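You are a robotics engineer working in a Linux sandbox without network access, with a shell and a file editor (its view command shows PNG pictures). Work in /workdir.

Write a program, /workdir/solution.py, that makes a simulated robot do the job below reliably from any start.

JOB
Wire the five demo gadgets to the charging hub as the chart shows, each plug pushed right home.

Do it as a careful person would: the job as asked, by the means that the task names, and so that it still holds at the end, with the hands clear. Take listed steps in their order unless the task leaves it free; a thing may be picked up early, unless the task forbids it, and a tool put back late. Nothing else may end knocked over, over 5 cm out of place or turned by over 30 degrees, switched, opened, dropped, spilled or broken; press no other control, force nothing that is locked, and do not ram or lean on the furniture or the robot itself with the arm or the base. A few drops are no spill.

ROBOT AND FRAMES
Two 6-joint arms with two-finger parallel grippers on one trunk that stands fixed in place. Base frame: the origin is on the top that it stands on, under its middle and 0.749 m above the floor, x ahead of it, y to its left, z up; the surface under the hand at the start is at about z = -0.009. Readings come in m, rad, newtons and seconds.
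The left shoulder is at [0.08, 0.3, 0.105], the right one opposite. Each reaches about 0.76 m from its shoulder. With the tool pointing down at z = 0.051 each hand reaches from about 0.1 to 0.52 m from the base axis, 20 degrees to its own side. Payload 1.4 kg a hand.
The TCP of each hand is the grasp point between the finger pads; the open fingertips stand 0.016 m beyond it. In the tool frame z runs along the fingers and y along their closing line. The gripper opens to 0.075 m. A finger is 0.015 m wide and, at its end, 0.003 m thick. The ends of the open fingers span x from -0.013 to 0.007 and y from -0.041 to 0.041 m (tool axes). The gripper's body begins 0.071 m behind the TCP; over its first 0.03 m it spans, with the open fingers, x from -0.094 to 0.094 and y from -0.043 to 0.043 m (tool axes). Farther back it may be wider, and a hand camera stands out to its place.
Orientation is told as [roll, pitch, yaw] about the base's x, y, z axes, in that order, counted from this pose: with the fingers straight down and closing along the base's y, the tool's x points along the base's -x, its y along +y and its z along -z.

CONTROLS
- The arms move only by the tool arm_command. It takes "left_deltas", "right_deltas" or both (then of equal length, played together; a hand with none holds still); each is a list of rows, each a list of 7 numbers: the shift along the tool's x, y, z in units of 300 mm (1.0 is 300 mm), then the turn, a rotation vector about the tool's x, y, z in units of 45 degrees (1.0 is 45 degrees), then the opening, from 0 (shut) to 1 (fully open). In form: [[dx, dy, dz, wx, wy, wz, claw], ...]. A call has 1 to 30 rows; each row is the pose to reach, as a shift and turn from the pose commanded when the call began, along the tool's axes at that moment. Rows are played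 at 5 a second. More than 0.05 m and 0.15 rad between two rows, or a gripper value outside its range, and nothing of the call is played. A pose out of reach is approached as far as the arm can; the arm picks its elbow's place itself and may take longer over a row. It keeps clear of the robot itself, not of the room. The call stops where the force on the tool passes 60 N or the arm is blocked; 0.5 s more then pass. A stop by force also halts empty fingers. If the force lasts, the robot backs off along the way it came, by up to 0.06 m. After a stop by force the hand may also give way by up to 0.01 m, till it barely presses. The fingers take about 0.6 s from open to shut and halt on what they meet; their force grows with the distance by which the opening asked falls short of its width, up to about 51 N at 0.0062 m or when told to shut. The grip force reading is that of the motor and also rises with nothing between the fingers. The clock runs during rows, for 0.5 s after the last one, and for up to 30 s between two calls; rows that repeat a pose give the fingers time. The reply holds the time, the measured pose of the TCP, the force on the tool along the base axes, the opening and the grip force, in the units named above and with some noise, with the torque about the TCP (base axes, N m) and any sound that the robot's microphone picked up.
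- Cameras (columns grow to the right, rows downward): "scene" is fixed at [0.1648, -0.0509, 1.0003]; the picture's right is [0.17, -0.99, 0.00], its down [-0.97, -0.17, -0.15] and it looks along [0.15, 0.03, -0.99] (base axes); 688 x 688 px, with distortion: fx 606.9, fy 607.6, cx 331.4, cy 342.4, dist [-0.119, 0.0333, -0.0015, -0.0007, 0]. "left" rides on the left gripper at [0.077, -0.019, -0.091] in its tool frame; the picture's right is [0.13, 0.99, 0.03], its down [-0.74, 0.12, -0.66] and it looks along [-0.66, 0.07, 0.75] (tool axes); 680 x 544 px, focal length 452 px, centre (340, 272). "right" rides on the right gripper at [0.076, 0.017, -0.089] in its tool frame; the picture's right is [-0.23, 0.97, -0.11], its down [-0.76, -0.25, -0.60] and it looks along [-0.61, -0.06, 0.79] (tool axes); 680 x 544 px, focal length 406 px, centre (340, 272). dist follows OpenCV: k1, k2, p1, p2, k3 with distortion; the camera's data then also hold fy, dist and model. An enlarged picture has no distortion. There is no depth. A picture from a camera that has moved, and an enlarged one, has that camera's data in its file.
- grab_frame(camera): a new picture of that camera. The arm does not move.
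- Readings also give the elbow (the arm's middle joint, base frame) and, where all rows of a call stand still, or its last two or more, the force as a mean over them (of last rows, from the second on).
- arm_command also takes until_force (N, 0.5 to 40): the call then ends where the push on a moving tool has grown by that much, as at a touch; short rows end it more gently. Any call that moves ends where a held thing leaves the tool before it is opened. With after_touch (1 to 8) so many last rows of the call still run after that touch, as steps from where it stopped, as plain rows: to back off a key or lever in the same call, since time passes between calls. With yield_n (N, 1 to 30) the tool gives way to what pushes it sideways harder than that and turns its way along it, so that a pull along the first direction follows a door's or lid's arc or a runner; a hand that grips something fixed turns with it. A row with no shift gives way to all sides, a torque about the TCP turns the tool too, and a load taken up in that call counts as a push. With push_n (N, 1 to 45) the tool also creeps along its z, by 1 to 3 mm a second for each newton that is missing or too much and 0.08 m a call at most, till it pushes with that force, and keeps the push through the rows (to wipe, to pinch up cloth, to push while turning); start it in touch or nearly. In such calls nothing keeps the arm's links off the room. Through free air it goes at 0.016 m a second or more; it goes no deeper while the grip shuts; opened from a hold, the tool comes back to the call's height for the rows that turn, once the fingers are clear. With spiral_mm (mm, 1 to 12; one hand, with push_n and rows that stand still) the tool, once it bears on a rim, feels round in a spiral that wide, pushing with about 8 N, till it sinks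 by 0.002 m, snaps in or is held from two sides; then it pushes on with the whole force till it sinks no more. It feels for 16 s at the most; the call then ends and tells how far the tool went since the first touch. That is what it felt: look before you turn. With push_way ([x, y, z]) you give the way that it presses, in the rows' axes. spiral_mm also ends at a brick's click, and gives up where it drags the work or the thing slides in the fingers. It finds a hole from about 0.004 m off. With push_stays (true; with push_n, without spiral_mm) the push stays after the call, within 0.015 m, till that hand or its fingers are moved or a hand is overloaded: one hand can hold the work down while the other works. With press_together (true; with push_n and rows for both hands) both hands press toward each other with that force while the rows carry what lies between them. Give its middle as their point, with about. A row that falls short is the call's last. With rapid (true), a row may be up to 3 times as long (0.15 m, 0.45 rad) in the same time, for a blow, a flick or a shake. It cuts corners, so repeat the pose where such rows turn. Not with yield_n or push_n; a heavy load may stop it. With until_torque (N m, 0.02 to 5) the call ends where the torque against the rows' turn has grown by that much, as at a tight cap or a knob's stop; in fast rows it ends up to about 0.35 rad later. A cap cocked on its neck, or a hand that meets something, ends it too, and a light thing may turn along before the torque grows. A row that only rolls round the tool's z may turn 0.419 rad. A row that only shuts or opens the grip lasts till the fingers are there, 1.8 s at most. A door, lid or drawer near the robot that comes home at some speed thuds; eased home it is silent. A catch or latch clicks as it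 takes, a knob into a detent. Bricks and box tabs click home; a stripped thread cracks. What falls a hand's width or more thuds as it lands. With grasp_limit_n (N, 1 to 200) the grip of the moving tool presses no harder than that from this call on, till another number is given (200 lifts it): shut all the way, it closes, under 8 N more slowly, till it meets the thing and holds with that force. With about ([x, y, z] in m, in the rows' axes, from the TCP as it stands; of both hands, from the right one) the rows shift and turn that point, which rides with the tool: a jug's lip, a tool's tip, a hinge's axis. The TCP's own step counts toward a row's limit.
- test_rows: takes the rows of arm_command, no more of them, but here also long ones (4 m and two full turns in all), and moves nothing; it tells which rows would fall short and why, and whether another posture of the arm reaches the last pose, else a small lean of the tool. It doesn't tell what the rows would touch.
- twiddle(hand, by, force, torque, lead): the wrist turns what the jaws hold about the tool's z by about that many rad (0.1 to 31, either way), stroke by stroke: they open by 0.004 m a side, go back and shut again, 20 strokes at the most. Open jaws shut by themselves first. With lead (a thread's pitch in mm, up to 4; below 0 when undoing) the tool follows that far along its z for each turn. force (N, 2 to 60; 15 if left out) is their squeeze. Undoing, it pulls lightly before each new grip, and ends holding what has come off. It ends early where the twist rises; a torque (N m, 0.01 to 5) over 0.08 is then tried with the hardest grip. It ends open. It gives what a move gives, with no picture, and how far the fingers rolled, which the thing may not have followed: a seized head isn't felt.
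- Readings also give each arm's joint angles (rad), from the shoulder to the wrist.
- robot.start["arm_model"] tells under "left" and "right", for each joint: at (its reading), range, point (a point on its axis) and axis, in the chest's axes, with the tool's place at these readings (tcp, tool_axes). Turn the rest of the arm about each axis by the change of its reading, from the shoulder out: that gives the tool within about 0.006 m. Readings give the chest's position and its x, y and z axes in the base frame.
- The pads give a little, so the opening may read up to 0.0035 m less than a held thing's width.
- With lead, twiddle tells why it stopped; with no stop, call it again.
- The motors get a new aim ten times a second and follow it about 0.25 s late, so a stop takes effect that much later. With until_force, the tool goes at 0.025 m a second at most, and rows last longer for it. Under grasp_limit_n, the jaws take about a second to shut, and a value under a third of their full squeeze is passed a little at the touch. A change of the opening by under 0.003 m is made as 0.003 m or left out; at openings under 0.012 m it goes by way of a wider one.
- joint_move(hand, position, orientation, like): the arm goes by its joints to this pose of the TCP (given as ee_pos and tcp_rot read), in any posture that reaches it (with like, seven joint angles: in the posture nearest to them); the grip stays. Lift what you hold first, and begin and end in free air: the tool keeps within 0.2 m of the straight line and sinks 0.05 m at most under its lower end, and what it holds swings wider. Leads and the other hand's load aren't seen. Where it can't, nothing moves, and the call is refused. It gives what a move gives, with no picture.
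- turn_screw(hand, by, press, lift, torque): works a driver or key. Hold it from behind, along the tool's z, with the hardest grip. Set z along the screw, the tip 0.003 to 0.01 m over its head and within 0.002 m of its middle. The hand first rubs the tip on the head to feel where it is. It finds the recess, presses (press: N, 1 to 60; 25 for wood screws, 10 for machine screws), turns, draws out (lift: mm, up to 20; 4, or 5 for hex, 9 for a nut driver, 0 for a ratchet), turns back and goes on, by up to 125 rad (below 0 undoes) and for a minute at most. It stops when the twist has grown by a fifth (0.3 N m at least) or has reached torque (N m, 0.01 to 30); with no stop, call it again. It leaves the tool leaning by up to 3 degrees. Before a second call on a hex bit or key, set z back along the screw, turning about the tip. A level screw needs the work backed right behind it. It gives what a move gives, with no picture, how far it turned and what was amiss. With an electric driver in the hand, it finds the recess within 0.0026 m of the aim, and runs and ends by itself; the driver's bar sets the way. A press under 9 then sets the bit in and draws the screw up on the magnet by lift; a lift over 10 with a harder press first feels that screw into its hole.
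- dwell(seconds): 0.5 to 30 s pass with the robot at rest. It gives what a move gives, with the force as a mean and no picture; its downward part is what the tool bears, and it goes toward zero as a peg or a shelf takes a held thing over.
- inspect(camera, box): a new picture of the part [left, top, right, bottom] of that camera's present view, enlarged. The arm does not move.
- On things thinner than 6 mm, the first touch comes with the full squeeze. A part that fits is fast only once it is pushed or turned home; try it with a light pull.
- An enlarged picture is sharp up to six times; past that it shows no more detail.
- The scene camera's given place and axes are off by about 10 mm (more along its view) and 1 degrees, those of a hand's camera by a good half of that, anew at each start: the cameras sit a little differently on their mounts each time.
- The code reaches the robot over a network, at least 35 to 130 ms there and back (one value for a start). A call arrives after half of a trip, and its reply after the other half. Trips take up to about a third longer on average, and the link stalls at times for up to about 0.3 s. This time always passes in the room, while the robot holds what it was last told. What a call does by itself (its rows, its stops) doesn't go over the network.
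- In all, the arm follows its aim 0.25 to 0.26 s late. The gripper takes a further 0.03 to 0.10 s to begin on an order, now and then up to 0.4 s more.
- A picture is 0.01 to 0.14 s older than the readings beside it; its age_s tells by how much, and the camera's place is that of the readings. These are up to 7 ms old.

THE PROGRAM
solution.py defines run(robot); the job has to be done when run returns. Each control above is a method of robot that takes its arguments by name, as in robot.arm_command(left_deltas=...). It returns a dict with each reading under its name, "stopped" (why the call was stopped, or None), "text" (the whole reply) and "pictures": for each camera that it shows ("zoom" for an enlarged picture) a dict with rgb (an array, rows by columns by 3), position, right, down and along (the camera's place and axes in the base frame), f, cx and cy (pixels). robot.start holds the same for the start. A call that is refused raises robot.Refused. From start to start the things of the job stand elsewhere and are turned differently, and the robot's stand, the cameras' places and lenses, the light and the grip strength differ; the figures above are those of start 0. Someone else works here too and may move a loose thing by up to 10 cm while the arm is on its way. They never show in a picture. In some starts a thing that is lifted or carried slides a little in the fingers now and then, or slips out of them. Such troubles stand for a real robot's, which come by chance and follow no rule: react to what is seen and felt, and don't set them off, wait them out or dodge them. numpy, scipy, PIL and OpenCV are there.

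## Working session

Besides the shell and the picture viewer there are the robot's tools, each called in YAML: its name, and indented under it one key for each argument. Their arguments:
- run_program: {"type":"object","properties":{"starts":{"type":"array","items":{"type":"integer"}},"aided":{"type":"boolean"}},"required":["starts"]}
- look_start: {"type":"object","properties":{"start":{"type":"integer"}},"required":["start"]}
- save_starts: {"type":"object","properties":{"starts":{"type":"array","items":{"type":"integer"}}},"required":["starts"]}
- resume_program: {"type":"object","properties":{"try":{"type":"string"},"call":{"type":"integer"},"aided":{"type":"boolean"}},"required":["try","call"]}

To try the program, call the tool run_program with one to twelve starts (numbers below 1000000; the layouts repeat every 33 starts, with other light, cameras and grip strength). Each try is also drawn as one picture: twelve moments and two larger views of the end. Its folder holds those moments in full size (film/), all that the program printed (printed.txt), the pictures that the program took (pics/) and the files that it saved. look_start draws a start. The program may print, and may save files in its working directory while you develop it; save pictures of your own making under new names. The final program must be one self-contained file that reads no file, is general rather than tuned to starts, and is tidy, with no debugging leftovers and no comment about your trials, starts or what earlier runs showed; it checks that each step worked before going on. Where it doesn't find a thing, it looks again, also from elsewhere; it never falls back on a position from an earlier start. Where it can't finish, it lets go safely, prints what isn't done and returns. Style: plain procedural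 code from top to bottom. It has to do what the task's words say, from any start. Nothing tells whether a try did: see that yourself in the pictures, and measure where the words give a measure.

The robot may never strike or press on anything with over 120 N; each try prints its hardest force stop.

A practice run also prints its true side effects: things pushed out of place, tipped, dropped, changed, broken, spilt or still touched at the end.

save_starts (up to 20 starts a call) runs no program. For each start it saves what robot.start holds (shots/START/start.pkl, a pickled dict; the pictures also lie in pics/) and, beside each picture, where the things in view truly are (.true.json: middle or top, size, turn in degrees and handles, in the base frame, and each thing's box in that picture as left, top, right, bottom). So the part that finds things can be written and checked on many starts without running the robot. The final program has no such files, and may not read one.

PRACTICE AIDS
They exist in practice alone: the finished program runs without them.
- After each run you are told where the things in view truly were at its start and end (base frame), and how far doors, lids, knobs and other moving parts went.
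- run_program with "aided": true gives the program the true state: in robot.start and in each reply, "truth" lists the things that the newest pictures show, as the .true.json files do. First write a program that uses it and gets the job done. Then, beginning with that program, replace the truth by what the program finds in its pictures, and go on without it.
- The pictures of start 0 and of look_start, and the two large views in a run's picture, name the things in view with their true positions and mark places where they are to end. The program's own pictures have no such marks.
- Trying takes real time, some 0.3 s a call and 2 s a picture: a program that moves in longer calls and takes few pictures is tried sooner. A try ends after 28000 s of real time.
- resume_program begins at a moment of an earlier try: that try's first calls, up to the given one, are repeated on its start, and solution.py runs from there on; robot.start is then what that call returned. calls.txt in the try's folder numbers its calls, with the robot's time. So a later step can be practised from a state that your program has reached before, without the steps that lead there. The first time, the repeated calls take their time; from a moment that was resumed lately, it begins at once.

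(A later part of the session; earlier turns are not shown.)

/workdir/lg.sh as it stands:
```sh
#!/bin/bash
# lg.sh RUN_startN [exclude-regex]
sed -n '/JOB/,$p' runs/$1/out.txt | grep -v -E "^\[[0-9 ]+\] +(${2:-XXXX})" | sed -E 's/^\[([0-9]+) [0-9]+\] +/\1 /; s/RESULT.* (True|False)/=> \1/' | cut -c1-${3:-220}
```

```bash
cd /workdir && cat src/j_plan.py
```

```text
# ---------------------------------------------------------------- keeping track of the plugs

def plug_size(world, kind):
    return PLUG_SIZE[kind] * world["scale"][kind]


def note_scale(world, kind, scale, spread):
    """Weigh a new measure of a kind of plug's scale against what is known of it."""
    world["scale weight"][kind] += spread ** -2
    world["scale"][kind] += (scale - world["scale"][kind]) * spread ** -2 / world["scale weight"][kind]


def socket_place(world, job):
    return world["rig"]["origin"] + world["rig"]["axes"] @ job["socket"]


def in_rig(world, points):
    return (points - world["rig"]["origin"]) @ world["rig"]["axes"]


def other_end(world, job):
    return next(other for other in world["jobs"] if other["lead"] == job["lead"] and other is not job)


def other_arm(world, arm):
    return next(other for other in world["arms"] if other is not arm)


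def note_failure(job, way):
    job["misses"].append((job["plug"]["centre"], way))


def failures(job, centre, way=None):
    """How often the job's plug, lying here, has failed in this way or in any."""
    return sum(way in (tried, None) and np.linalg.norm(place - centre) < 0.025 for place, tried in job["misses"])


def lying(world, centre, heading):
    return np.r_[centre[:2], world["table"] + 0.004], turn(UP * heading)


def doubt(world, job, plug):
    """How ill this plug, or None for a hidden one, suits the job."""
    if plug is None:
        return 2.6
    if job["done"]:
        return np.linalg.norm((plug["centre"] - socket_place(world, job))[:2]) / 0.012 - 1
    misfit = abs(plug["width"] - plug_size(world, job["kind"])[1]) / 0.005
    strayed = np.linalg.norm(plug["centre"] - job["plug"]["centre"]) / 0.15 if job["plug"] else 0
    misfit = min(misfit, 0.7) * np.interp(plug["score"], [1.35, 1.6], [0.2, 1])
    return misfit + min(strayed, 0.25) + 2.5 * (1.75 - plug["score"]) + 0.9 * failures(job, plug["centre"], "not there")


def pair_doubt(world, ends, pair):
    """The doubt of a lead's two plugs, less for each whose cord is seen to run to the other."""
    joined = sum(np.linalg.norm(a["cord"][-1] - b["centre"]) < 0.02 for a, b in (pair, pair[::-1]) if a and b)
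    return doubt(world, ends[0], pair[0]) + doubt(world, ends[1], pair[1]) - 0.4 * joined


def note_plugs(world, layers, eye):
    """Add the plugs in these table maps to those seen of each lead, and give each job its own."""
    for lead, (plugs, own) in enumerate(zip(world["plugs"], layers)):
        others, known = np.clip(layers.sum(0) - own, 0, 1), [plug for plug in plugs if plug["score"] > 1.4]
        plugs += [new for new in find_plugs(own, others, eye)[:4]
                  if all(np.linalg.norm(new["centre"] - plug["centre"]) > 0.08 for plug in known)]
        ends = [job for job in world["jobs"] if job["lead"] == lead]
        pairs = [(a, b) for a in plugs + [None] for b in plugs + [None]
                 if not a or not b or np.linalg.norm(a["centre"] - b["centre"]) > 0.025]
        pair = min(pairs, key=lambda pair: pair_doubt(world, ends, pair))
        if not any(pair):
            cord = longest_cord(world["layers"][lead], world["layers"].sum(0) - world["layers"][lead])
            if len(cord) > 20:
                pairs = itertools.permutations((hidden_plug(cord), None))
                pair = min(pairs, key=lambda pair: pair_doubt(world, ends, pair))
        for job, plug, other in zip(ends, pair, pair[::-1]):
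            job["plug"] = hidden_plug(other["cord"][::-1]) if not plug and other and len(other["cord"]) > 15 else plug


def seated_share(world, job, tiles):
    """How much of a plug's body shows, from above, at the job's socket."""
    area = patch(socket_place(world, job), world["rig"]["heading"], np.arange(-80, 41), np.arange(-60, 61))
    mask = colour_masks(mosaic(tiles, area), [world["hues"][job["lead"]]])[0]
    return cv2.blur(mask, (8, 22))[60:74, 52:69].max()


def look_from_above(world):
    """Find the leads and their plugs as they lie now, and check those that are plugged in."""
    for arm in world["arms"]:
        park(world, arm)
    area = TABLE_MAP[::10, 30:-30:10]
    area = area[in_rig(world, area)[..., 0] < 0.1]
    tiles = take_tiles(world, area, 0.8 * MM)
    popped = any("pop" in arm["heard"] for arm in world["arms"])
    for job in world["jobs"]:
        if job["done"] and seated_share(world, job, tiles) < 0.8: print("SEAT", job["name"], seated_share(world, job, tiles), popped)  # DEV
        job["done"] = job["done"] and seated_share(world, job, tiles) > (0.6 if popped else 0.3)
    for arm in world["arms"]:
        arm["heard"] = ""
    world["layers"], world["plugs"] = lead_layers(tiles, world["rig"], world["hues"]), [[] for _ in world["hues"]]
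    note_plugs(world, world["layers"], tiles[0]["position"])
    dump("table", dict({k: v for k, v in world.items() if k not in ("robot", "arms", "view", "layers")}, tiles=tiles, hands=[dict({k: v for k, v in a.items() if k not in ("robot", "camera")}, mount=dict(a["camera"], rgb=None)) for a in world["arms"]], truth=dict(world["robot"].truth)))  # DEV


def look_with_hands(world):
    """Search the table with the hands' cameras, for plugs that can't be seen from above."""
    for arm in world["arms"]:
        for picture in table_views(world, arm):
            note_plugs(world, lead_layers([picture], world["rig"], world["hues"]), picture["position"])


# ---------------------------------------------------------------- choosing the next step

def clutter(world, job, pose, behind, ahead, aside):
    """Share of the table round a place that other leads cover, finished ones twice; the distances are in mm."""
    area = patch(pose[0], heading_of(pose[1][:, 0]), np.arange(-behind, ahead + 1, 2), np.arange(-aside, aside + 1, 2))
    leads = [*range(len(world["layers"])), *finished_leads(world)]
    return sum(read_map(world["layers"][lead], area).mean() for lead in leads if lead != job["lead"])


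def lies_under(world, job, lead, first=0):
    """Whether that lead lies across the job's cord, from this point of the cord on."""
    cord = job["plug"]["cord"][first:]
    points = np.linspace(cord[:-1], cord[1:], 5, endpoint=False).reshape(-1, 3)
    across = np.tile(np.cross(UP, np.diff(cord, axis=0)), (5, 1)) * 0.3
    own = np.max([read_map(world["layers"][job["lead"]], points + side * across) for side in (-1, 0, 1)], 0)
    return np.sum((own < 0.5) & (read_map(world["layers"][lead], points) > 0.5)) > 1


def its_turn(world, job):
    """A lead's hub end goes in first, unless it has to be drawn far out, gadget end ahead."""
    other = other_end(world, job)
    if other["done"] or other["turns"] >= MOST_TURNS:
        return True
    hub, gadget = (job, other) if job["kind"] == "large" else (other, job)
    if hub["plug"] and gadget["plug"] and abs(gadget["socket"][1]) > FAR_ASIDE:
        ahead = in_rig(world, gadget["plug"]["centre"]) - in_rig(world, hub["plug"]["centre"])
        return job is (gadget if ahead[1] * gadget["socket"][1] > 0 else hub)
    return job is hub


def finished_leads(world):
    return {job["lead"] for job in world["jobs"] if job["done"] and other_end(world, job)["done"]}


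def span(world, lead):
    """How far right and left a lead's two sockets are."""
    return sorted(job["socket"][1] for job in world["jobs"] if job["lead"] == lead)


def link_cost(world, lead, other):
    """Two leads that hang linked pull at each other the more, the farther apart their sockets are."""
    (low, high), (other_low, other_high) = span(world, lead), span(world, other)
    return 0.7 + max(other_low - high, low - other_high, 0) / 0.04


def fence_cost(world, job, point):
    """The cost of lifting the job's plug from here through the loops of finished leads."""
    behind = patch(point, world["rig"]["heading"], np.arange(-140, 0), [-8, 0, 8])
    return sum(link_cost(world, job["lead"], lead) for lead in finished_leads(world)
               if np.median(read_map(world["layers"][lead], behind).max(0)) > 0.5)


def hemmed_in(world, job):
    """Whether the plug lies in a loop, or so near the sockets that leads plugged in there would bury it."""
    if not job["plug"] or job["turns"] > 3:
        return False
    u, v, _ = in_rig(world, job["plug"]["centre"])
    return (u > -0.055 and abs(v) < 0.28) or fence_cost(world, job, job["plug"]["centre"]) > 1


def burying_cost(world, job):
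    """The cost of beginning a lead whose loop would come to lie on other plugs at the side of the hub."""
    outer = max(span(world, job["lead"]), key=abs)
    if abs(outer) < FAR_ASIDE or other_end(world, job)["done"]:
        return 0
    loose = [in_rig(world, end["plug"]["centre"]) for end in world["jobs"]
             if end["lead"] != job["lead"] and end["plug"] and not end["done"]]
    return (0, 2.5, 3.5)[min(sum(u > -0.15 and v * np.sign(outer) > 0.1 for u, v, _ in loose), 2)]


def awkwardness(world, job):
    """Low for a plug that can be taken now without linking two leads, burying one or hiding a free port."""
    plug, other = job["plug"], other_end(world, job)
    if plug is None:
        return 20 + job["turns"]
    if not its_turn(world, job):
        return -3.2
    cost = 8 * clutter(world, job, lying(world, plug["centre"], plug["heading"]), 24, 16, 10) - other["done"]
    cost += burying_cost(world, job) + (-1.5 if 0 < job["turns"] < 4 else 0.3 * job["turns"])
    low, high = span(world, job["lead"])
    for end in world["jobs"]:
        if end["lead"] == job["lead"] or end["lead"] in finished_leads(world):
            continue
        if end["kind"] == "large" and lies_under(world, job, end["lead"]):
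            cost += link_cost(world, job["lead"], end["lead"])
        if end["kind"] == "large" and job["kind"] != "large" and not end["done"]:
            cost += np.interp(end["socket"][1], [low - 0.07, low, high, high + 0.01], [0, 1.5, 1.5, 0])
            cost += 2 * (abs(end["socket"][1] - job["socket"][1]) < 0.025)
    u, v, _ = in_rig(world, plug["cord"]).T
    cost += np.interp(np.min(np.maximum(np.abs(v) - 0.12, 0) - u), [-0.01, 0.01, 0.2], [-1.5, 0, 2])
    loose = [in_rig(world, end["plug"]["centre"]) for end in (job, other) if end["plug"] and not end["done"]]
    return cost - 1.5 * any(u > -0.1 and abs(v) < 0.13 for u, v, _ in loose) - 3 * hemmed_in(world, job)


def grip_pose(kind, tilt, reverse=False):
    """The hand's pose on a plug, in the plug's frame."""
    R = attitude(np.pi * reverse, tilt)
    return np.array([HEEL_BEHIND[kind] * (2 * reverse - 1), 0, -PLUG_SIZE[kind][2] / 2]) - R @ FINGER_HEEL, R


def nose_grip(kind, reverse):
    """The hand's pose on the front of a plug that stands on edge, with the rest of its body left for the other hand."""
    R, ahead = attitude(np.pi * reverse, 40 * DEG * reverse), 0.0275 if reverse else 0.0155
    return np.array([ahead - HEEL_BEHIND[kind], 0, -PLUG_SIZE[kind][1] / 2]) - R @ FINGER_HEEL, R


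def hover_pose(pose):
    """From here the hand's camera sees what the hand is about to take."""
    return pose[0] + 0.045 * UP, pose[1] @ turn([0, 10 * DEG, 0])


def strain(world, arm, pose):
    """How near a grasp comes to the joints' limits and to obstacles; infinite if it can't be made."""
    poses = [pose, hover_pose(pose), raised(pose), raised(hover_pose(pose))]
    margin = min(joint_margin(arm, *each) for each in poses)
    if margin < 0.1:
        return np.inf
    room = np.min(clearance(world, arm, poses, 0.022) - [0.002, 0.008, 0.015, 0.015])
    return np.inf if room < 0 else 3 * max(0.35 - margin, 0) + 80 * max(0.012 - room, 0)


def plugging_grips(world, job):
    """The arms and grips that can bring the job's plug to its socket, each with a cost."""
    rig, grips = world["rig"], []
    for arm in world["arms"]:
        for rank, tilt in enumerate(PLUGGING_TILTS[job["kind"]]):
            grip = grip_pose(job["kind"], tilt * DEG)
            poses = [chain((socket_place(world, job) + rig["axes"] @ offset, rig["axes"]), grip)
                     for offset in ([0.02, 0, 0.02], [-0.06, -0.03 * arm["side"], 0.02])]
            margin = min(joint_margin(arm, *pose) for pose in poses + [raised(poses[1])])
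            grips.append((margin, 0.3 * (rank > 0) + 3 * max(0.45 - margin, 0), arm, grip))
    least = min(0.2, max(grip[0] for grip in grips))
    return [grip[1:] for grip in grips if grip[0] >= least]


def on_edge(world, job):
    """Whether the plug stands on a narrow side, by its width from above and by what the hands have found."""
    centre, narrow = job["plug"]["centre"], job["plug"]["width"] < 0.8 * plug_size(world, job["kind"])[1]
    return job["kind"] != "round" and failures(job, centre, "on edge") + narrow > failures(job, centre, "flat")


def lifting_grips(world, job):
    """The plugging grips or, for a plug on edge, those of the other hand, which will hand it over.

    The better giver is the one on the side to which the cord bends: it turns that bend away from the taker's camera.
    """
    grips, plug = plugging_grips(world, job), job["plug"]
    if not on_edge(world, job):
        return grips
    bend = (plug["cord"][:12][-1] - plug["centre"]) @ turn(UP * plug["heading"])[:, 1]
    givers = [other_arm(world, arm) for arm in world["arms"] if any(arm is taker for _, taker, _ in grips)]
    return [(0.3 * reverse + 0.7 * (bend * arm["side"] < -0.012), arm, nose_grip(job["kind"], reverse))
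            for arm in givers for reverse in (False, True)]


def cord_reaches(world, job, point, used):
    """Whether the cord, less this much of it, reaches from its other end to the point."""
    other = other_end(world, job)
    anchor = socket_place(world, other) - 0.05 * world["rig"]["axes"][:, 0]
    return not other["done"] or np.linalg.norm(point - anchor) < CORD_REACH - used


def cord_pull(world, job, centre):
    """The heading to which its stiff cord turns a plug that is laid here, and a cost for slack or twist in the cord."""
    rig, plug, other = world["rig"], job["plug"], other_end(world, job)
    if not other["done"]:
        way = centre - plug["cord"][:21][-1]
        return heading_of(way), 8 * max(0.11 - np.linalg.norm(way), 0)
    tail = socket_place(world, other) - 0.035 * rig["axes"][:, 0]
    (u, v, _), side = (centre - tail) @ rig["axes"], (plug["centre"] - tail) @ rig["axes"][:, 1]
    corner = (CORD_ROUND_CORNER ** 2 - u * u - v * v) / (2 * (CORD_ROUND_CORNER + u))
    twist = 20 * min(abs(side), 0.06) * (side * v < 0)
    return rig["heading"] + np.arctan2(v, u + corner), 6 * max(0.16 - np.hypot(u, v), 0) + twist


def laying_places(world, job):
    """Poses in which the plug could be laid down for a better grip, each with a cost, the cheapest first."""
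    rig, plug, anchored, places = world["rig"], job["plug"], other_end(world, job)["done"], []
    centres = patch(rig["origin"], rig["heading"], np.arange(-75, -230, -25), np.arange(-275, 276, 25))
    for centre in centres.reshape(-1, 3):
        natural, cost = cord_pull(world, job, centre)
        cost += 3 * np.linalg.norm(centre - plug["centre"]) + 0.4 * failures(job, centre)
        cost += fence_cost(world, job, centre) + 1.5 * max(abs(wrap(natural - plug["heading"])) - 1.7, 0)
        for heading in rig["heading"] + np.arange(-120, 121, 20) * DEG:
            pose, bend = lying(world, centre, heading), abs(wrap(heading - natural))
            if centre[0] > 0.13 and bend < 1.4 and cord_reaches(world, job, pose[0] - 0.035 * pose[1][:, 0], 0.025):
                crowded = 15 * clutter(world, job, pose, 30, 26, 20) + 3 * clutter(world, job, pose, 130, -30, 16)
                places.append((cost + crowded + max(1.2 * (bend - 0.25) if anchored else 0.7 * (bend - 0.45), 0), pose))
    places.sort(key=lambda place: place[0])
    grips = lifting_grips(world, job)
    limit = 0.8 + min(cost for cost, _, _ in grips)

    def handy(p, R):
        return any(all(cost + strain(world, arm, chain((p, R @ turn(UP * off)), grip)) < limit for off in (-0.3, 0.3))
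                   for cost, arm, grip in grips)

    if not its_turn(world, job):
        return [(cost, pose) for cost, pose in places if in_rig(world, pose[0])[0] < -0.09]
    chosen = []
    for cost, (p, R) in itertools.islice((place for place in places if handy(*place[1])), 120):
        # A cord that is fast at its other end turns the plug part of the way back.
        further = np.clip(0.7 * wrap(heading_of(R[:, 0]) - plug["heading"]), -0.6, 0.6) * anchored
        chosen.append((cost, (p, turn(UP * further) @ R)))
    return chosen + [(3 + cost, pose) for cost, pose in places[::3] if np.linalg.norm(pose[0] - plug["centre"]) > 0.06]


def tugging_places(world, job, spot, length):
    """Poses to which the cord, held so far from the plug, could be drawn to free it; with costs, the cheapest first."""
    centre, places = job["plug"]["centre"], []
    for angle, distance in itertools.product(np.arange(-80, 81, 20) * DEG, (0.04, 0.07, 0.11, 0.16)):
        heading = heading_of(centre - spot[0]) + angle
        landing, end = (lying(world, centre - far * turn(UP * heading)[:, 0], heading)
                        for far in (distance, distance + length))
        u, v, _ = in_rig(world, landing[0])
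        astray = max(u + 0.08, 0) + max(0.15 - landing[0][0], 0) + max(abs(v) - 0.22, 0)
        if end[0][0] > 0.08 and abs(in_rig(world, end[0])[1]) < 0.3 and cord_reaches(world, job, end[0], length - 0.03):
            cost = 0.3 * abs(angle) + 2 * distance + 20 * astray + 12 * clutter(world, job, landing, 40, 20, 16)
            places.append((cost + 1.5 * fence_cost(world, job, landing[0]), (end[0], spot[1])))
    return sorted(places, key=lambda place: place[0])


def laying_pose(world, arm, places, grip):
    """The first of the places that the hand reaches with this grip: its cost and the hand's pose."""
    poses = ((cost, chain(place, grip)) for cost, place in places)
    return next((choice for choice in poses if strain(world, arm, choice[1]) < 0.7), (np.inf, None))


def meeting(world, job, giver, grip):
    """The other hand's step of taking the plug that the giver holds flat in the air; None if they can't meet."""
    rig, side, taker, steps = world["rig"], giver["side"], other_arm(world, giver), []
    taking = next(each for _, arm, each in plugging_grips(world, job) if arm is taker)
    centres = patch(rig["origin"] + MEETING_HEIGHT * UP, rig["heading"], [-80, -120, -160], np.arange(-150, 151, 50))
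    for centre, heading, roll in itertools.product(centres.reshape(-1, 3), (0, 25, 50, 75), (0, 15)):
        spot = centre, turn(UP * side * heading * DEG) @ turn([side * roll * DEG, 0, 0])
        offer = chain((centre, spot[1] @ turn([-side * 90 * DEG, 0, 0])), grip)
        cost = strain(world, giver, offer) + strain(world, taker, chain(spot, taking))
        if cost < np.inf and cord_reaches(world, job, centre - 0.035 * spot[1][:, 0], 0):
            steps.append({"action": "take over", "arm": taker, "grip": taking, "spot": spot, "offer": offer,
                          "cost": cost + 2 * np.linalg.norm(centre - job["plug"]["centre"]) - 0.01 * roll})
    steps.sort(key=lambda step: step["cost"])
    return next((step for step in steps[:8] if within_reach(world, giver, step["offer"])
                 and within_reach(world, taker, chain(step["spot"], taking))), None)


def holds_on(world, job):
    """Where the lead can be gripped to move the job's plug: each a cost, the action, the spot and how far off it is."""
    other, cord = other_end(world, job), job["plug"]["cord"]
    for end, cost, action, length in ((job, 0, "shift", 0), (other, 1.5, "drag", LEAD_LENGTH)):
        if not end["done"] and end["plug"] and end["plug"]["score"]:
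            pose = lying(world, end["plug"]["centre"], end["plug"]["heading"])
            cost += 25 * clutter(world, job, pose, 24, 16, 9) + fence_cost(world, job, pose[0])
            yield cost, action, pose, length
    for k in range(3, min(len(cord) - 2, 55), 3):
        spot = lying(world, cord[k], heading_of(cord[k - 2] - cord[k + 2]))
        if read_map(world["layers"][job["lead"]], cord[k - 1:k + 2]).mean() > 0.4:
            cost = 1.3 + 0.03 * k + 15 * clutter(world, job, spot, 10, 10, 9) + fence_cost(world, job, spot[0])
            cost += 1.5 * sum(lies_under(world, job, lead, k) for lead in finished_leads(world))
            yield cost + 30 * max(0.13 - spot[0][0], 0), "tug", spot, 0.02 + 0.005 * k


def ways_to_take(world, job):
    """Each way to take the job's plug: its cost, the action, arm and grip, the spot and how far off that is."""
    for cost, action, (p, R), length in holds_on(world, job):
        if action == "shift" and its_turn(world, job):
            for extra, arm, grip in lifting_grips(world, job):
                yield cost + extra, "hand over" if on_edge(world, job) else "plug in", arm, grip, (p, R), 0
        kind = other_end(world, job)["kind"] if action == "drag" else job["kind"]
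        for tilt, reverse, roll in itertools.product((0, 20, 38), (False, True), (0, 12, -12, 21, -21)):
            # Rolled over, the hand may close with one finger above a cord or a wide plug.
            extra = 1 + 0.1 * reverse + 0.006 * tilt + 0.03 * abs(roll) + 2.5 * (abs(roll) > 12 and kind == "large")
            extra += (2 * (tilt > 20) + 0.07 * abs(roll)) * (action == "tug")
            grip, spot = grip_pose(kind, tilt * DEG, reverse), (p, R @ turn([roll * DEG, 0, 0]))
            for arm in world["arms"]:
                yield cost + extra, action, arm, grip, spot, length


def plan_step(world, job):
    """The best way to take the plug: straight to its socket, or to a better place by its body or its cord."""
    best, places = {"cost": np.inf}, {}
    for cost, action, arm, grip, spot, length in sorted(ways_to_take(world, job), key=lambda way: way[0]):
        if cost >= best["cost"]:
            break
        step, poses = {"action": action, "arm": arm, "grip": grip, "spot": spot}, [chain(spot, grip)]
        cost += strain(world, arm, poses[0]) + 0.8 * failures(job, job["plug"]["centre"], action + arm["name"])
        if action == "hand over" and cost < best["cost"]:
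            step["next"] = meeting(world, job, arm, grip)
            cost += 0 if step["next"] else np.inf
        elif action != "plug in" and cost < best["cost"]:
            if length not in places:
                places[length] = tugging_places(world, job, spot, length) if length else laying_places(world, job)
            extra, step["lay"] = laying_pose(world, arm, places[length], grip)
            cost, poses = cost + 0.6 * extra, poses + [step["lay"]]
        if cost < best["cost"] and all(within_reach(world, arm, pose) for pose in poses):
            best = dict(step, cost=cost)
    return best if best["cost"] < np.inf else None
```

```bash
cd /workdir && cat src/k_act.py
```

```text
# ---------------------------------------------------------------- taking and laying down

def set_fingers(arm, opening):
    play(arm, [arm["aim"]] * 3, opening)


def pinch(arm, width):
    """Close the fingers on a thing so wide. A rolled hand rests on one finger, and gets time to sink as they close."""
    if abs(arm["aim"][1][2, 1]) > 0.1:
        set_fingers(arm, width + 0.002)
    set_fingers(arm, 0)


def roll_of(pose):
    """How far a plug is rolled from lying on either broad side."""
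    return wrap(2 * np.arctan2(pose[1][2, 1], pose[1][2, 2])) / 2


def grasp_pose(world, step, pose):
    """The hand's pose on a plug that lies so, following its slope and roll as far as the room and the plan allow."""
    arm, planned, roll = step["arm"], roll_of(step["spot"]), roll_of(pose)
    _, slope, heading = Rotation.from_matrix(pose[1]).as_euler("xyz")
    if step["action"] == "hand over":
        roll = np.clip(roll - np.copysign(90 * DEG, roll), -22 * DEG, 22 * DEG)
    else:
        most = np.clip(abs(roll) - 14 * DEG, 22 * DEG, 30 * DEG) * (abs(roll) < HALF_ROLLED[1])
        roll = np.clip(roll, -most, most)
    for share, steepest in itertools.product((1, 0.7, 0.3), (35, 22, 10) if step["action"] == "plug in" else (10,)):
        angles = planned if abs(planned) > DEG else share * roll, np.clip(slope, -3 * DEG, steepest * DEG), heading
        p, R = chain((pose[0], Rotation.from_euler("xyz", angles).as_matrix()), step["grip"])
        if joint_margin(arm, p, R) > 0.05 and clearance(world, arm, [(p, R)], 0.022)[0] > 0:
            break
    return p - arm["overreach"] * np.cross(R[:, 1], UP), R


def spot_plug(world, arm, job, expected):
    """Pose of the job's plug under the hovering hand and how well it fits; None if it isn't there."""
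    picture = look(arm, expected[0], 1.5)
    masks = colour_masks(picture["rgb"], world["hues"], 0.13)
    spot = thickest_spot(picture, masks[job["lead"]], masks.sum(0) - masks[job["lead"]], expected[0], 0.045)
    dump("spot", (picture, world["hues"], job, plug_size(world, job["kind"]), expected))  # DEV
    if spot is None:
        print("  no spot")  # DEV
        return None

    def best_fit(kind):
        hue, size = world["hues"][job["lead"]], plug_size(world, kind)
        best, spread = (None, None, 0), np.r_[0.02, 0.02, 0.01, np.array([12, 6, 15]) * DEG]
        for roll in (0, 30, -30) if kind == "round" else (0, 90, 45, -45):
            if best[2] < 0.78:
                R = expected[1] @ turn([roll * DEG, 0, 0])
                fit = fit_plug(picture, hue, size, (spot, R), (expected[0], R), spread)
                best = fit if fit[2] > best[2] * 1.12 else best
        return best

    own, other = best_fit(job["kind"]), other_end(world, job)
    rival = 0 if other["done"] else best_fit(other["kind"])[2]
    if own[2]: print("  spot", mm((own[0] - expected[0]) @ expected[1], 0), dg(turn_vector(expected[1].T @ own[1]), 0), own[2], rival)  # DEV
    return None if own[2] < 0.25 or rival > max(own[2] + 0.1, 0.78) else (own[:2], own[2])


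def across_width(world, arm, kind):
    """Whether the fingers have closed on a plug's width; a round one may be held by its edges too."""
    return -0.0015 < arm["gap"] + PAD_GIVE - plug_size(world, kind)[1] < (0.003 if kind == "round" else 0.0015)


def unrolled(R):
    """A held plug's axes, rolled so that its width lies along the fingers' closing line."""
    return R @ turn([np.arctan2(R[1, 2], R[1, 1]), 0, 0])


def held_plug(world, arm, job, held):
    """Pose of the plug in the hand's frame, starting from where it was; None if the fingers don't hold it."""
    kind, hue, size = job["kind"], world["hues"][job["lead"]], plug_size(world, job["kind"])
    if not across_width(world, arm, kind):
        print("  gap wrong", mm(arm["gap"]))  # DEV
        return None
    picture = look(arm, place_of(arm, arm["lean"] @ FINGER_HEEL), 3.2)
    hand = picture["p"], picture["R"]
    by_edges = kind == "round" and arm["gap"] > size[1]
    start = chain(hand, (held[0], held[1] @ turn([45 * DEG * by_edges, 0, 0])))
    spread = np.r_[0.005, 0.002, 0.004, np.array([12 if kind == "round" else 5, 8, 3]) * DEG]
    *pose, agreement = fit_plug(picture, hue, size, start, start, spread, gripper_mask(picture, 0.001))
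    dump("held", (picture, world["hues"][job["lead"]], size, start))  # DEV
    if agreement < 0.28:
        print("  held poor", agreement)  # DEV
        return None
    p, R = chain(inverse(hand), pose)
    eye, scale = arm["camera"]["position"] + arm["camera shift"], world["scale"][kind]
    if abs(R[1, 2]) < 0.05:
        # Held flat, the plug lies midway between the fingers; where it seems to lie aside, its size is misjudged.
        note_scale(world, kind, scale * (1 + np.clip(p[1] / eye[1], -0.05, 0.05)), 0.3 * MM / abs(eye[1]))
    held = eye + (p - eye) * world["scale"][kind] / scale, unrolled(R) if kind == "round" else R
    print("  held", mm(heel_and_tilt(held)[0]), dg(turn_vector(R.T @ FINGERS_DOWN)), agreement, "gap", mm(arm["gap"]), round(world["scale"][kind], 3))  # DEV
    return held


def heel_and_tilt(held):
    """The fingers' heel in the frame of the plug that they hold, and how far they lean along it."""
    p, R = inverse(held)
    return p + R @ FINGER_HEEL, np.arctan2(R[0, 2], -R[2, 2])


def grip_error(held, grip):
    """How far the plug sits from where it should in the fingers; up to 1 is good."""
    (heel, tilt), (right_heel, right_tilt) = heel_and_tilt(held), heel_and_tilt(inverse(grip))
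    along, _, up = heel - right_heel
    return max(along / 0.0035, -along / 0.004, up / 0.0022, abs(held[1][1, 2]) / 0.3,
               (right_tilt - tilt) / (8 * DEG), (tilt - right_tilt) / (46 * DEG - right_tilt))


def close_on_plug(world, job, step, pose):
    """Find the plug anew from just above it, and close the fingers on it. Returns its pose in the hand, or None."""
    arm, size, grasp = step["arm"], plug_size(world, job["kind"]), grasp_pose(world, step, pose)
    way = line(arm["aim"], grasp, 0.02) + [(grasp[0] - 0.008 * UP, grasp[1]), raised(grasp)]
    if min(joint_margin(arm, *each) for each in way) < 0.02 or not can_follow(arm, way):
        print("  out of reach")  # DEV
        note_failure(job, step["action"] + arm["name"])
        return None
    close_in(arm, grasp, size[1] + FINGER_PLAY)
    picture = look(arm, pose[0], 2.6)
    hue, spread = world["hues"][job["lead"]], np.r_[0.006, 0.006, 0.006, np.array([6, 3, 4]) * DEG]
    before = pose  # DEV
    *pose, agreement = fit_plug(picture, hue, size, pose, pose, spread, gripper_mask(picture, 0.001))
    print("  refit", mm((pose[0] - before[0]) @ before[1]), dg(turn_vector(before[1].T @ pose[1])), agreement); dump("refit", (picture, world["hues"][job["lead"]], size, before))  # DEV
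    grasp = grasp_pose(world, step, pose)
    if agreement < 0.2 or joint_margin(arm, *grasp) < 0.02:
        return None
    lower(arm, grasp, -0.001 if step["action"] == "take over" else 0.0015)
    pinch(arm, size[1])
    return chain(inverse(grasp), pose)


def take_plug(world, job, step, pose):
    """Take the plug by its body, again if it sits badly for plugging in. Returns its pose in the hand, or None."""
    arm, action, kind = step["arm"], step["action"], job["kind"]
    for tolerance in (1, 1.3, np.inf):
        held = close_on_plug(world, job, step, pose)
        if held is None:
            return None
        hand, size = (arm["p"], arm["R"]), plug_size(world, kind)
        if action == "hand over" and arm["gap"] > size[2] + 0.002:
            print("  gap flat")  # DEV
            note_failure(job, "flat")
            return None
        if action in ("shift", "drag", "hand over"):
            if (0.0008 if action == "hand over" else 0.0055) < arm["gap"] < size[1] + 0.003:
                if not across_width(world, arm, kind): print("  gap odd", mm(arm["gap"]), dg(roll_of(pose)))  # DEV
                return held
        elif across_width(world, arm, kind):
            if action == "plug in":
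                move(arm, hand[0] + 0.03 * UP, step=0.012)
            held = held[0], unrolled(held[1])
            seen = held_plug(world, arm, job, held)
            if seen:
                arm["overreach"] += 0.5 * np.clip(heel_and_tilt(seen)[0][0] + HEEL_BEHIND[kind], -0.005, 0.005)
            if not seen or grip_error(seen, step["grip"]) < tolerance:
                return (seen or held) if across_width(world, arm, kind) else None
            if action == "plug in":
                lower(arm, hand, -0.001)
            pose = chain((arm["p"], arm["R"]), seen)
        elif action == "plug in" and abs(arm["gap"] + PAD_GIVE - size[2]) < 0.001:
            print("  gap edge")  # DEV
            note_failure(job, "on edge")
            return None
        if not across_width(world, arm, kind): print("  gap", mm(arm["gap"])); dump("badgap", look(arm, place_of(arm, FINGER_HEEL), 2.5))  # DEV
        set_fingers(arm, size[1] + FINGER_PLAY)
    return None


def take_cord(world, arm, job, spot, grip):
    """Close the fingers on the job's cord near this spot."""
    picture = look(arm, spot[0], 1.5)
    across = np.arange(-35, 35.1, 0.5)
    area = patch(spot[0], heading_of(spot[1][:, 0]), np.arange(-4, 5), across)
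    mask = colour_masks(picture["rgb"], [world["hues"][job["lead"]]])[0]
    cover = ndimage.gaussian_filter1d(sample(mask, project(picture, area)).mean(0), 3)
    best = np.argmax(cover - 0.005 * np.abs(across))
    print("  cord at", across[best], round(float(cover[best]), 2))  # DEV
    if cover[best] < 0.3:
        return False
    grasp = chain((area[4, best], spot[1]), grip)
    close_in(arm, grasp, 0.018)
    lower(arm, grasp, 0.02)
    pinch(arm, 0.005)
    print("  cord gap", mm(arm["gap"]))  # DEV
    return arm["gap"] < 0.005


def let_go(arm):
    """Open the fingers a little and draw them back along their length."""
    set_fingers(arm, max(arm["gap"] + 0.01, 0.016))
    move(arm, arm["aim"][0] - 0.03 * arm["aim"][1][:, 2], step=0.01)


def back_off(world, arm):
    """Draw the hand straight back from the sockets."""
    move(arm, arm["p"] - world["rig"]["axes"][:, 0] * max(in_rig(world, arm["p"])[0] + 0.1, 0), step=0.02)


def lay_down(world, arm, pose, height):
    """Carry what the hand holds at this height to the pose, and leave it on the table."""
    if travel(world, arm, (pose[0] + 0.02 * UP, pose[1]), height=height):
        lower(arm, pose, 0.02)
    let_go(arm)


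def lay_plug(world, arm, pose, grip, height):
    """Lay a plug down from behind, so that its cord trails in line with it."""
    ahead = chain(pose, inverse(grip))[1][:, 0]
    starts = [(pose[0] - run * ahead + 0.03 * UP, pose[1]) for run in (0.07, 0.05, 0.03)]
    start = next((each for each in starts if strain(world, arm, each) < 0.7 and within_reach(world, arm, each)), None)
    if start:
        travel(world, arm, start, height=height)
    lay_down(world, arm, pose, 0.03 if start else height)


def put_back(world, job, arm, grip, spot):
    """Lay a plug that didn't go in where it can be taken again, or else at the spot that it came from."""
    pose = laying_pose(world, arm, laying_places(world, job), grip)[1]
    lay_plug(world, arm, pose if pose and within_reach(world, arm, pose) else chain(spot, grip), grip, CARRY_HEIGHT)


# ---------------------------------------------------------------- plugging in

def plugging_pose(world, arm, job, held, tip_place):
    """The tool's pose that holds the plug square to the sockets with its tip here, and that tip in the tool's frame.

    The hand leans back a little more where it would meet a tall gadget before the plug is home.
    """
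    size, (heel, tilt) = plug_size(world, job["kind"]), heel_and_tilt(held)
    needed = np.interp(size[0] / 2 - heel[0], *TILT_AT_TALL_GADGET) * (job["kind"] == "small")
    axes = world["rig"]["axes"] @ turn([0, -np.clip(needed - tilt, 0, 3 * DEG), 0])
    tip = chain((np.zeros(3), arm["lean"]), chain(held, (np.array([size[0] / 2 + size[4], 0, 0]), np.eye(3))))
    return chain((tip_place, axes), inverse(tip)), tip[0]


def sighting_offset(world, arm, job, held):
    """Where to set the plug's tip on the face so that the camera sees the socket over the plug, between the fingers."""
    size = plug_size(world, job["kind"])
    eye = (arm["camera"]["position"] + arm["camera shift"] - held[0]) @ held[1]
    notch = np.array([0, 0, (size[2] + SOCKET_SIZE[job["kind"]][1]) / 2 + 0.0018])
    stretch = (size[0] / 2 + size[4] - eye[0]) / (size[0] / 2 - np.array([0, 0.01, 0]) - eye[0])
    return world["rig"]["axes"] @ ((eye + (notch - eye) * stretch) * [0, -1, -1])


def pass_loops(world, arm, job):
    """Carry the plug round the finished loops that lie over its cord, so that it doesn't wrap them."""
    if any(lies_under(world, job, lead) and link_cost(world, job["lead"], lead) > 1 for lead in finished_leads(world)):
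        rig = world["rig"]
        start = in_rig(world, arm["p"])[1]
        for v in (0.7 * start + 0.3 * job["socket"][1], 0.25 * start + 0.75 * np.clip(job["socket"][1], -0.1, 0.1)):
            p = np.maximum(rig["origin"] + rig["axes"] @ [-0.2, v, 0.05], [0.15, -1, -1])
            pose = p, attitude(heading_of(outward(arm, p)), 35 * DEG)
            if cord_reaches(world, job, p, -0.03) and strain(world, arm, pose) < 0.7 and within_reach(world, arm, pose):
                print("  around")  # DEV
                travel(world, arm, pose, height=p[2])


def viewing_poses(world, arm, job, held, socket):
    """Poses that hold the plug aside from its socket. Those near the arm's base come last, and nearer the socket."""
    axes, aside, poses = world["rig"]["axes"], -np.sign(arm["camera"]["position"][1]), []
    for u, v, w in ((-35, 24, 13 if job["kind"] == "large" else 20), (-35, -38, 30), (-30, 40, 25), (-45, 25, 45)):
        p, R = plugging_pose(world, arm, job, held, socket + axes @ [u, v * aside, w] * MM)[0]
        lack = max(0.005 - clearance({"table": world["table"]}, arm, [(p, R)], arm["gap"])[0], 0)
        poses.append((lack, (p + axes[:, 0] * min(lack, -u * MM - 0.016), R)))
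    return [pose for _, pose in sorted(poses, key=lambda choice: choice[0])]


def first_look(world, arm, job, held):
    """Hold the plug aside and find its socket. Returns the plug's pose in the hand, the socket and the camera's place.

    A socket that cords hide from all sides is taken to be in line with the others, until it is seen from close by.
    """
    rig, kind = world["rig"], job["kind"]
    expected, best = arm["origin"] + rig["axes"] @ job["socket"], (0.63, None, None)
    for pose in viewing_poses(world, arm, job, held, expected):
        travel(world, arm, pose)
        take_lean(arm, rig)
        seen = held_plug(world, arm, job, held)
        picture = look(arm, expected, 3.5)
        socket, score = find_socket(picture, rig, kind, world["scale"][kind], expected, 0.02)
        print("  socket", mm((socket - expected) @ rig["axes"]), round(float(score), 2)); dump("first", (picture, rig, kind, world["scale"][kind], expected))  # DEV
        if score < 0.8:
            socket = on_face(rig, picture["position"], socket, expected)
        confirmed = best[1] is not None and np.linalg.norm(((socket - best[1]) @ rig["axes"])[1:]) < 0.006
        best = max(best, (score, socket, picture["position"]), key=lambda sighting: sighting[0])
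        if arm["gap"] < 0.006 or (seen and (best[0] > 0.75 or confirmed)):
            break
    return (seen, expected, picture["position"]) if best[1] is None else (seen, *best[1:])


def sight_socket(world, arm, job, held, socket, eye):
    """Set the plug's tip on the face under the socket, and find the socket anew from there.

    None if something holds the hand back.
    """
    rig, kind = world["rig"], job["kind"]
    log = []  # DEV
    for _ in range(5):
        pose, tip = plugging_pose(world, arm, job, held, socket + sighting_offset(world, arm, job, held))
        error = poke(arm, pose, tip, rig["axes"][:, 0]) @ rig["axes"]
        socket = on_face(rig, eye, socket, place_of(arm, tip))
        log.append(mm(error))  # DEV
        if (np.abs(error) < [0.002, 0.0012, 0.0012]).all() or np.linalg.norm(error) > 0.025:
            break
    print("  sight", *log)  # DEV
    if np.linalg.norm(error) > 0.01:
        return None
    picture = look(arm, socket - 0.008 * UP, 3.2)
    p, R = chain((picture["p"], picture["R"]), held)
    body = cv2.convexHull(project(picture, p + body_points(plug_size(world, kind)) @ R.T).astype(np.int32))
    hidden = cv2.fillConvexPoly(gripper_mask(picture, 0.0004), body, 1)
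    seen, score = find_socket(picture, rig, kind, world["scale"][kind], socket, 0.006, hidden)
    print("  close", mm((seen - socket) @ rig["axes"]), round(float(score), 2)); dump("close", (picture, rig, kind, world["scale"][kind], socket, seen, held))  # DEV
    return seen if score > 0.56 else socket


def push_home(world, arm, job, held, target):
    """Set the plug's tip on the target, wiggle it in and push. Returns "home", "stuck" or "missed"."""
    axes = world["rig"]["axes"]
    inward, left, _ = axes.T
    pose, tip = plugging_pose(world, arm, job, held, target)

    def depth():
        return (place_of(arm, tip) - target) @ inward

    def push(*efforts):
        aims = []
        for ahead, aside, nod in efforts:
            R = turn(-left * nod * DEG) @ pose[1]
            resting = target + arm["lag"] + depth() * inward - R @ tip, R
            aims.append(wound_up(arm, resting, tip, ahead * inward + aside * left))
        play(arm, through([arm["aim"]] + aims))
        log.append((efforts[len(efforts) // 2][0], *mm((place_of(arm, tip) - target) @ axes)))  # DEV

    log = []  # DEV
    for count in range(6):
        error = poke(arm, pose, tip, inward) @ axes
        log.append(mm(error))  # DEV
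        if error[0] > 0.0012 or (np.abs(error[1:]) < np.array([1.0, 0.5]) * (1 + 0.15 * count) * MM).all():
            break
    print("  poke", *log); log = []  # DEV
    snaps, rim = arm["heard"].count("snap"), np.clip(error[0], -0.0008, 0) + 0.001
    push(*[(2, sway, 0) for sway in SWAYS], *[(force, 0, 0) for force in (5, 8, 11, 14, 14)])
    for force in PUSHES + (None,):
        push((6, 0, 0), (2, 0, 0))
        if arm["heard"].count("snap") > snaps or depth() < rim or force is None:
            break
        nod = 3 * (force > PUSHES[0])
        push((force / 2, 0, -nod), (force, 0, -nod), (force, 1.5, nod), (force, -1.5, nod), (PUSHES[0], 0, 0))
    outcome = "home" if arm["heard"].count("snap") > snaps else "stuck" if force is None else "missed"
    print("  push", outcome, *log, spy(world, arm, job, outcome))  # DEV
    push((0, 0, 0))
    for force in PULLS:
        if outcome != "home" and depth() > rim - 0.0005:
            push((-force / 2, 0, 0), (-force, 1, 0), (-force, -1, 0), (-force, 0, 0))
            print("  pulled", mm(depth()))  # DEV
    return outcome


def plug_in(world, arm, job, held, grip):
    """Bring the held plug to its socket and push it home."""
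    arm["lag"] = world["rig"]["axes"] @ USUAL_LAG
    pass_loops(world, arm, job)
    for heights in TRIAL_HEIGHTS:
        held, socket, eye = first_look(world, arm, job, held)
        if not held or grip_error(held, grip) > 1.8:
            break
        socket = sight_socket(world, arm, job, held, socket, eye)
        if socket is None:
            break
        for height in heights:
            outcome = push_home(world, arm, job, held, socket + UP * height * MM)
            if outcome == "home":
                return True
            if outcome == "stuck":
                break
        move(arm, arm["p"] - 0.02 * world["rig"]["axes"][:, 0], arm["R"], 0.01)
    return False


# ---------------------------------------------------------------- one step

def pick_up(world, job, step):
    """Take hold at the planned spot. Returns the plug's pose in the hand or whether the cord is held."""
    arm, action = step["arm"], step["action"]
    arm["lean"] = np.eye(3)
    if not travel(world, arm, hover_pose(chain(step["spot"], step["grip"])), 0.03):
        return None
    if action == "tug":
        return take_cord(world, arm, job, step["spot"], step["grip"])
    end = other_end(world, job) if action == "drag" else job
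    pose, agreement = spot_plug(world, arm, end, step["spot"]) or (None, 0)
    if action == "take over":
        return pose and take_plug(world, job, step, pose)
    if pose is None:
        note_failure(end, "not there")
        return None
    if end is job and its_turn(world, job) and job["kind"] != "round" and agreement > 0.75:
        roll, standing = abs(roll_of(pose)), on_edge(world, job)
        if roll < HALF_ROLLED[0] if standing else roll > HALF_ROLLED[1]:
            note_failure(job, "flat" if standing else "on edge")
            return None
    return take_plug(world, end, step, pose)


def hand_over(world, job, step):
    """Pass the plug to the other hand and return its pose there, or lay it down again and return None."""
    giver, taker = step["arm"], step["next"]["arm"]
    if travel(world, giver, step["next"]["offer"]):
        held = pick_up(world, job, step["next"])
        print("  handed", bool(held))  # DEV
        empty = giver if held else taker
        let_go(empty)
        move(empty, empty["aim"][0] - 0.04 * empty["aim"][1][:, 2])
        park(world, empty)
        if held:
            return held
    put_back(world, job, giver, step["grip"], step["spot"])
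    return None


def carry_out(world, job, step):
    """Do one planned step, and note where it failed."""
    arm, grip, action = step["arm"], step["grip"], step["action"]
    note_failure(job, action + arm["name"])
    held = pick_up(world, job, step)
    if not held:
        return let_go(arm)
    job["misses"] = [miss for miss in job["misses"] if miss[1] not in ("on edge", "flat")]
    if action in ("tug", "drag"):
        return lay_down(world, arm, step["lay"], 0.035)
    if action == "shift":
        return lay_plug(world, arm, step["lay"], grip, 0.055)
    if action == "hand over":
        arm, grip, held = step["next"]["arm"], step["next"]["grip"], hand_over(world, job, step)
    if held and grip_error(held, grip) < 1.6 and plug_in(world, arm, job, held, grip):
        job["done"] = True
        let_go(arm)
    elif held and arm["gap"] > 0.005:
        put_back(world, job, arm, grip, step["spot"])
    elif held and arm["gap"] > 0.0005:
        back_off(world, arm)
        let_go(arm)
```

```bash
cd /workdir && ./lg.sh 049_start71 'poke|refit|spot' 230 | awk '$1>=755 && $1<=1135'; ls runs/049_start71 | grep table | tr '\n' ' '
```

```text
758 ORDER yr 5.1 ps 7.6
758 JOB yellow round turn 4 ([170 -190] -95 13.1 1.71) truth None ('plug in' 'left' 0.58 [0 -40 0] None)
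769 lower [0.2 0.1 9.5] [9.5 10.2 5.2 2.4 -0.8] [-0.5 -0 -0.8] 2.9
772 held [-7.5 -0.1 -7] [0.4 -39.8 0.6] 0.46 gap 10.6 1.033
773 around
776 around
781 lean [-0.6 -0.7 -0.1] [-0.3 -0.5 0.2]
782 held [-7.4 -0.1 -7] [0 -39.7 0.7] 0.46 gap 10.5 1.032
783 socket [-4 0.4 -2.3] 0.91
786 sight [-4.6 3 -3.3] [-0.2 1.7 1] [-0.1 0.9 -0.8]
787 close [0 -1.4 -0.3] 0.61
791 heard: snap
792 push home (2 8.6 1.1 1.3) (2 6.5 0.1 0.0) (19 13.5 1.8 1.9) (2 10.4 -0 -0.1) 
795 => True
802 ORDER ps 1.7
802 JOB purple small turn 4 ([207 -44] -144 8.7 1.31) truth None ('hand over' 'left' 0.55 [0 0 0] None)
814 lower [0.7 -1.1 13.5] [13.5 10.3 4.5 1.4 1.2 1] [0.1 -0.1 1] 8.5
815 gap odd 7.8 -88.9
830 lower [0.4 -0.2 17.9] [17.9 12 6.5 3.4 0.3 -4] [0.3 -0.1 -4] -0.7
833 held [-13.5 0.2 -5.2] [-2 -36.9 0.2] 0.41 gap 12.2 0.995
833 handed True
841 lean [-0.1 -0.7 0] [-0.4 -0.7 -0.1]
842 held [-13.1 0.1 -5.3] [-1.6 -35.3 -0.4] 0.43 gap 12.2 0.995
843 socket [-4.9 2.7 0] 1.0
844 sight [-1.2 -0.1 -0.5]
845 close [-0 1.1 0.7] 0.72
851 heard: snap
852 push home (2 5.8 1.1 1.7) (2 4.2 0.6 -0.1) (19 7.8 1.2 2.5) (2 4.7 0.8 -0.1) (24 10.3 1 3.1) (2 6 0.7 0.6) 
855 => True
859 SEAT the hub end of lead 2 0.7986753 False
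861 ORDER pl -4.5
861 JOB purple large turn 1 ([251 11] 113 15 1.61) truth None ('plug in' 'right' 0.34 [0 -29 0] None)
872 lower [0.1 -3 15.6] [15.6 16.2 13.5 11.8 11.7] [1.6 1.1 11.7] 13.2
873 gap 0.0
880 => False
884 SEAT the hub end of lead 2 0.7999594 False
886 ORDER pl -4.6
886 JOB purple large turn 2 ([248 10] 117 15 1.62) truth None ('plug in' 'right' 1.1 [0 -29 0] None)
896 lower [-0.8 1.3 8] [8 5.9 0.9 -0.3] [-0.1 0.8 -0.3] 3.2
899 held [-2.6 0.1 -5.5] [-0.1 -29.5 -0.4] 0.44 gap 14.5 0.958
901 heard: pop
902 lean [0.9 -0.4 0.5] [-0.3 -0.6 -0.3]
903 held [-1.9 -0 -5.9] [-0.6 -29.8 -0.9] 0.34 gap 14.4 0.959
904 socket [4 -6.9 -0.6] 0.99
905 sight [-2.4 53.7 17.3]
909 heard: pop
917 lower [8.9 7.4 42.6] [42.6 41 37 34.7 29.3 25.2] [3.1 2.9 25.2] 20.6
919 => False
923 SEAT the hub end of lead 2 0 True
923 SEAT the gadget end of lead 2 0.18276994 True
931 ORDER rl -3.2 rs -5.6 pl -1.0
931 JOB red small turn 2 ([305 46] 70 13.6 1.68) truth None ('tug' 'right' 2.82 [0 -20 0] ([200 -105] 35.0))
934 cord at 0.5 0.77
941 lower [0.1 -1.3 33.7] [33.7 31 25.4 21.5 19.7 19.6] [0.2 -0.4 19.6] 15.6
942 cord gap 1.8
949 lower [-0.7 -2.2 32.9] [32.9 31 25.6 19 18.9] [-1.2 -1.6 18.9] 8.9
951 => False
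957 ORDER rl -3.2 rs -2.5 pl -1.9
957 JOB red large turn 1 ([260 -111] 71 14.9 1.44) truth None ('tug' 'right' 3.66 [0 -20 0] ([294 -329] 14.0))
960 cord at 13.5 0.85
967 lower [0.5 -0 35.1] [35.1 29.8 24.3 20.4 18.7 18.3] [2.6 0.7 18.3] 14.3
968 cord gap 1.3
976 lower [2.9 0 35.5] [35.5 30.6 24.4 19 17.9 17.9] [1 -1 17.9] 13.9
978 => False
984 TIGHT ROUTE [55.4 48.4 55.7 45.6 32.4]
994 ORDER rs -0.1 pl -1.9
994 JOB purple large turn 3 ([207 -115] 138 7.8 1.1) truth None ('shift' 'right' 1.29 [0 0 0] ([205 -114] 75.0))
1005 lower [0.4 -0.2 13] [13 8.3 4.2 1.9 -1.8] [0.5 0.5 -1.8] 2.0
1006 gap odd 7 82.0
1016 lower [5.5 6.5 32.8] [32.8 27.7 22.2 22.1 22.3] [3.9 4.8 22.3] 12.9
1018 => False
1020 heard: pop
1026 ORDER rs -0.1 pl 0.8
1026 JOB red small turn 3 ([171 -164] 125 12.9 1.69) truth None ('shift' 'right' 2.26 [0 -20 0] ([243 82] 21.0))
1037 lower [0.6 0.6 14.1] [14.1 8.2 3.1 0.2 -0.2] [-0.4 0.4 -0.2] 4.7
1048 lower [0.4 -0.9 34.8] [34.8 32.1 24.8 22.2 21.9] [0.7 1.4 21.9] 11.9
1050 => False
1055 ORDER rl -0.4 pl 0.8
1055 JOB red large turn 2 ([254 85] 21 13.5 1.69) truth None ('plug in' 'left' 0 [0 -36 0] None)
1060 => False
1066 TIGHT ROUTE [55.4 48.4 55.7 45.6 32.4]
1070 ORDER rs 2.3 pl 0.8
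1070 JOB purple large turn 4 ([210 -119] 132 10.7 1.26) truth None ('hand over' 'left' 1 [62 -0 169] None)
1082 lower [2.2 -0.2 12.1] [12.1 12.3 8.7 3.6 3.8 3.8] [0.4 0.5 3.8] 8.7
1084 gap odd 6.9 61.2
1096 lower [0.5 0.2 11.8] [11.8 4.3 2.2 -1.9] [-0.6 -0.4 -1.9] -1.8
1099 held [-5 0.1 -5.4] [-0.4 -35.4 0.2] 0.37 gap 14.5 0.958
1099 handed True
1108 lean [0.2 -0.3 0.8] [-0.3 -0.7 -0.1]
1109 held [-5.2 0.1 -5.4] [-0.5 -35 -0.7] 0.39 gap 14.4 0.958
1110 socket [3 -0.9 -0.7] 0.7
1113 lean [-0.5 -0.8 -0.4] [-0.3 -0.7 -0.1]
1114 held [-4.4 -0 -5.7] [-0.6 -35.2 -0.6] 0.34 gap 14.4 0.958
1115 socket [1.5 -0.6 -0] 0.99
1118 sight [-2.6 4 -0.3] [-0.2 2 0.9] [0.2 0.8 1.1]
1119 close [0 0 -0.4] 0.86
1123 heard: snap
1124 push home (2 9.2 2.2 1.2) (2 8.1 0.1 0.3) 
1127 => True
1131 SEAT the hub end of lead 1 0.013673708 False
1132 ORDER yl -6.7 rs 3.8
1132 JOB yellow large turn 1 ([278 13] 56 14.2 1.4) truth None ('plug in' 'right' 0 [0 -36 0] None)
0079_table.pkl 0111_table.pkl 0144_table.pkl 0177_table.pkl 0210_table.pkl 0244_table.pkl 0278_table.pkl 0312_table.pkl 0345_table.pkl 0371_table.pkl 0400_table.pkl 0437_table.pkl 0453_table.pkl 0493_table.pkl 0506_table.pkl 0547_table.pkl 0584_table.pkl 0625_table.pkl 0652_table.pkl 0686_table.pkl 0720_table.pkl 0757_table.pkl 0799_table.pkl 0859_table.pkl 0884_table.pkl 0923_table.pkl 0955_table.pkl 0982_table.pkl 1022_table.pkl 1054_table.pkl 1064_table.pkl 1131_table.pkl 1208_table.pkl 1339_table.pkl 1464_table.pkl 1502_table.pkl 1543_table.pkl 1576_table.pkl 1674_table.pkl 1684_table.pkl 1837_table.pkl 1916_table.pkl 1952_table.pkl 1988_table.pkl 2024_table.pkl 2060_table.pkl 2096_table.pkl 2132_table.pkl 2168_table.pkl 
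```

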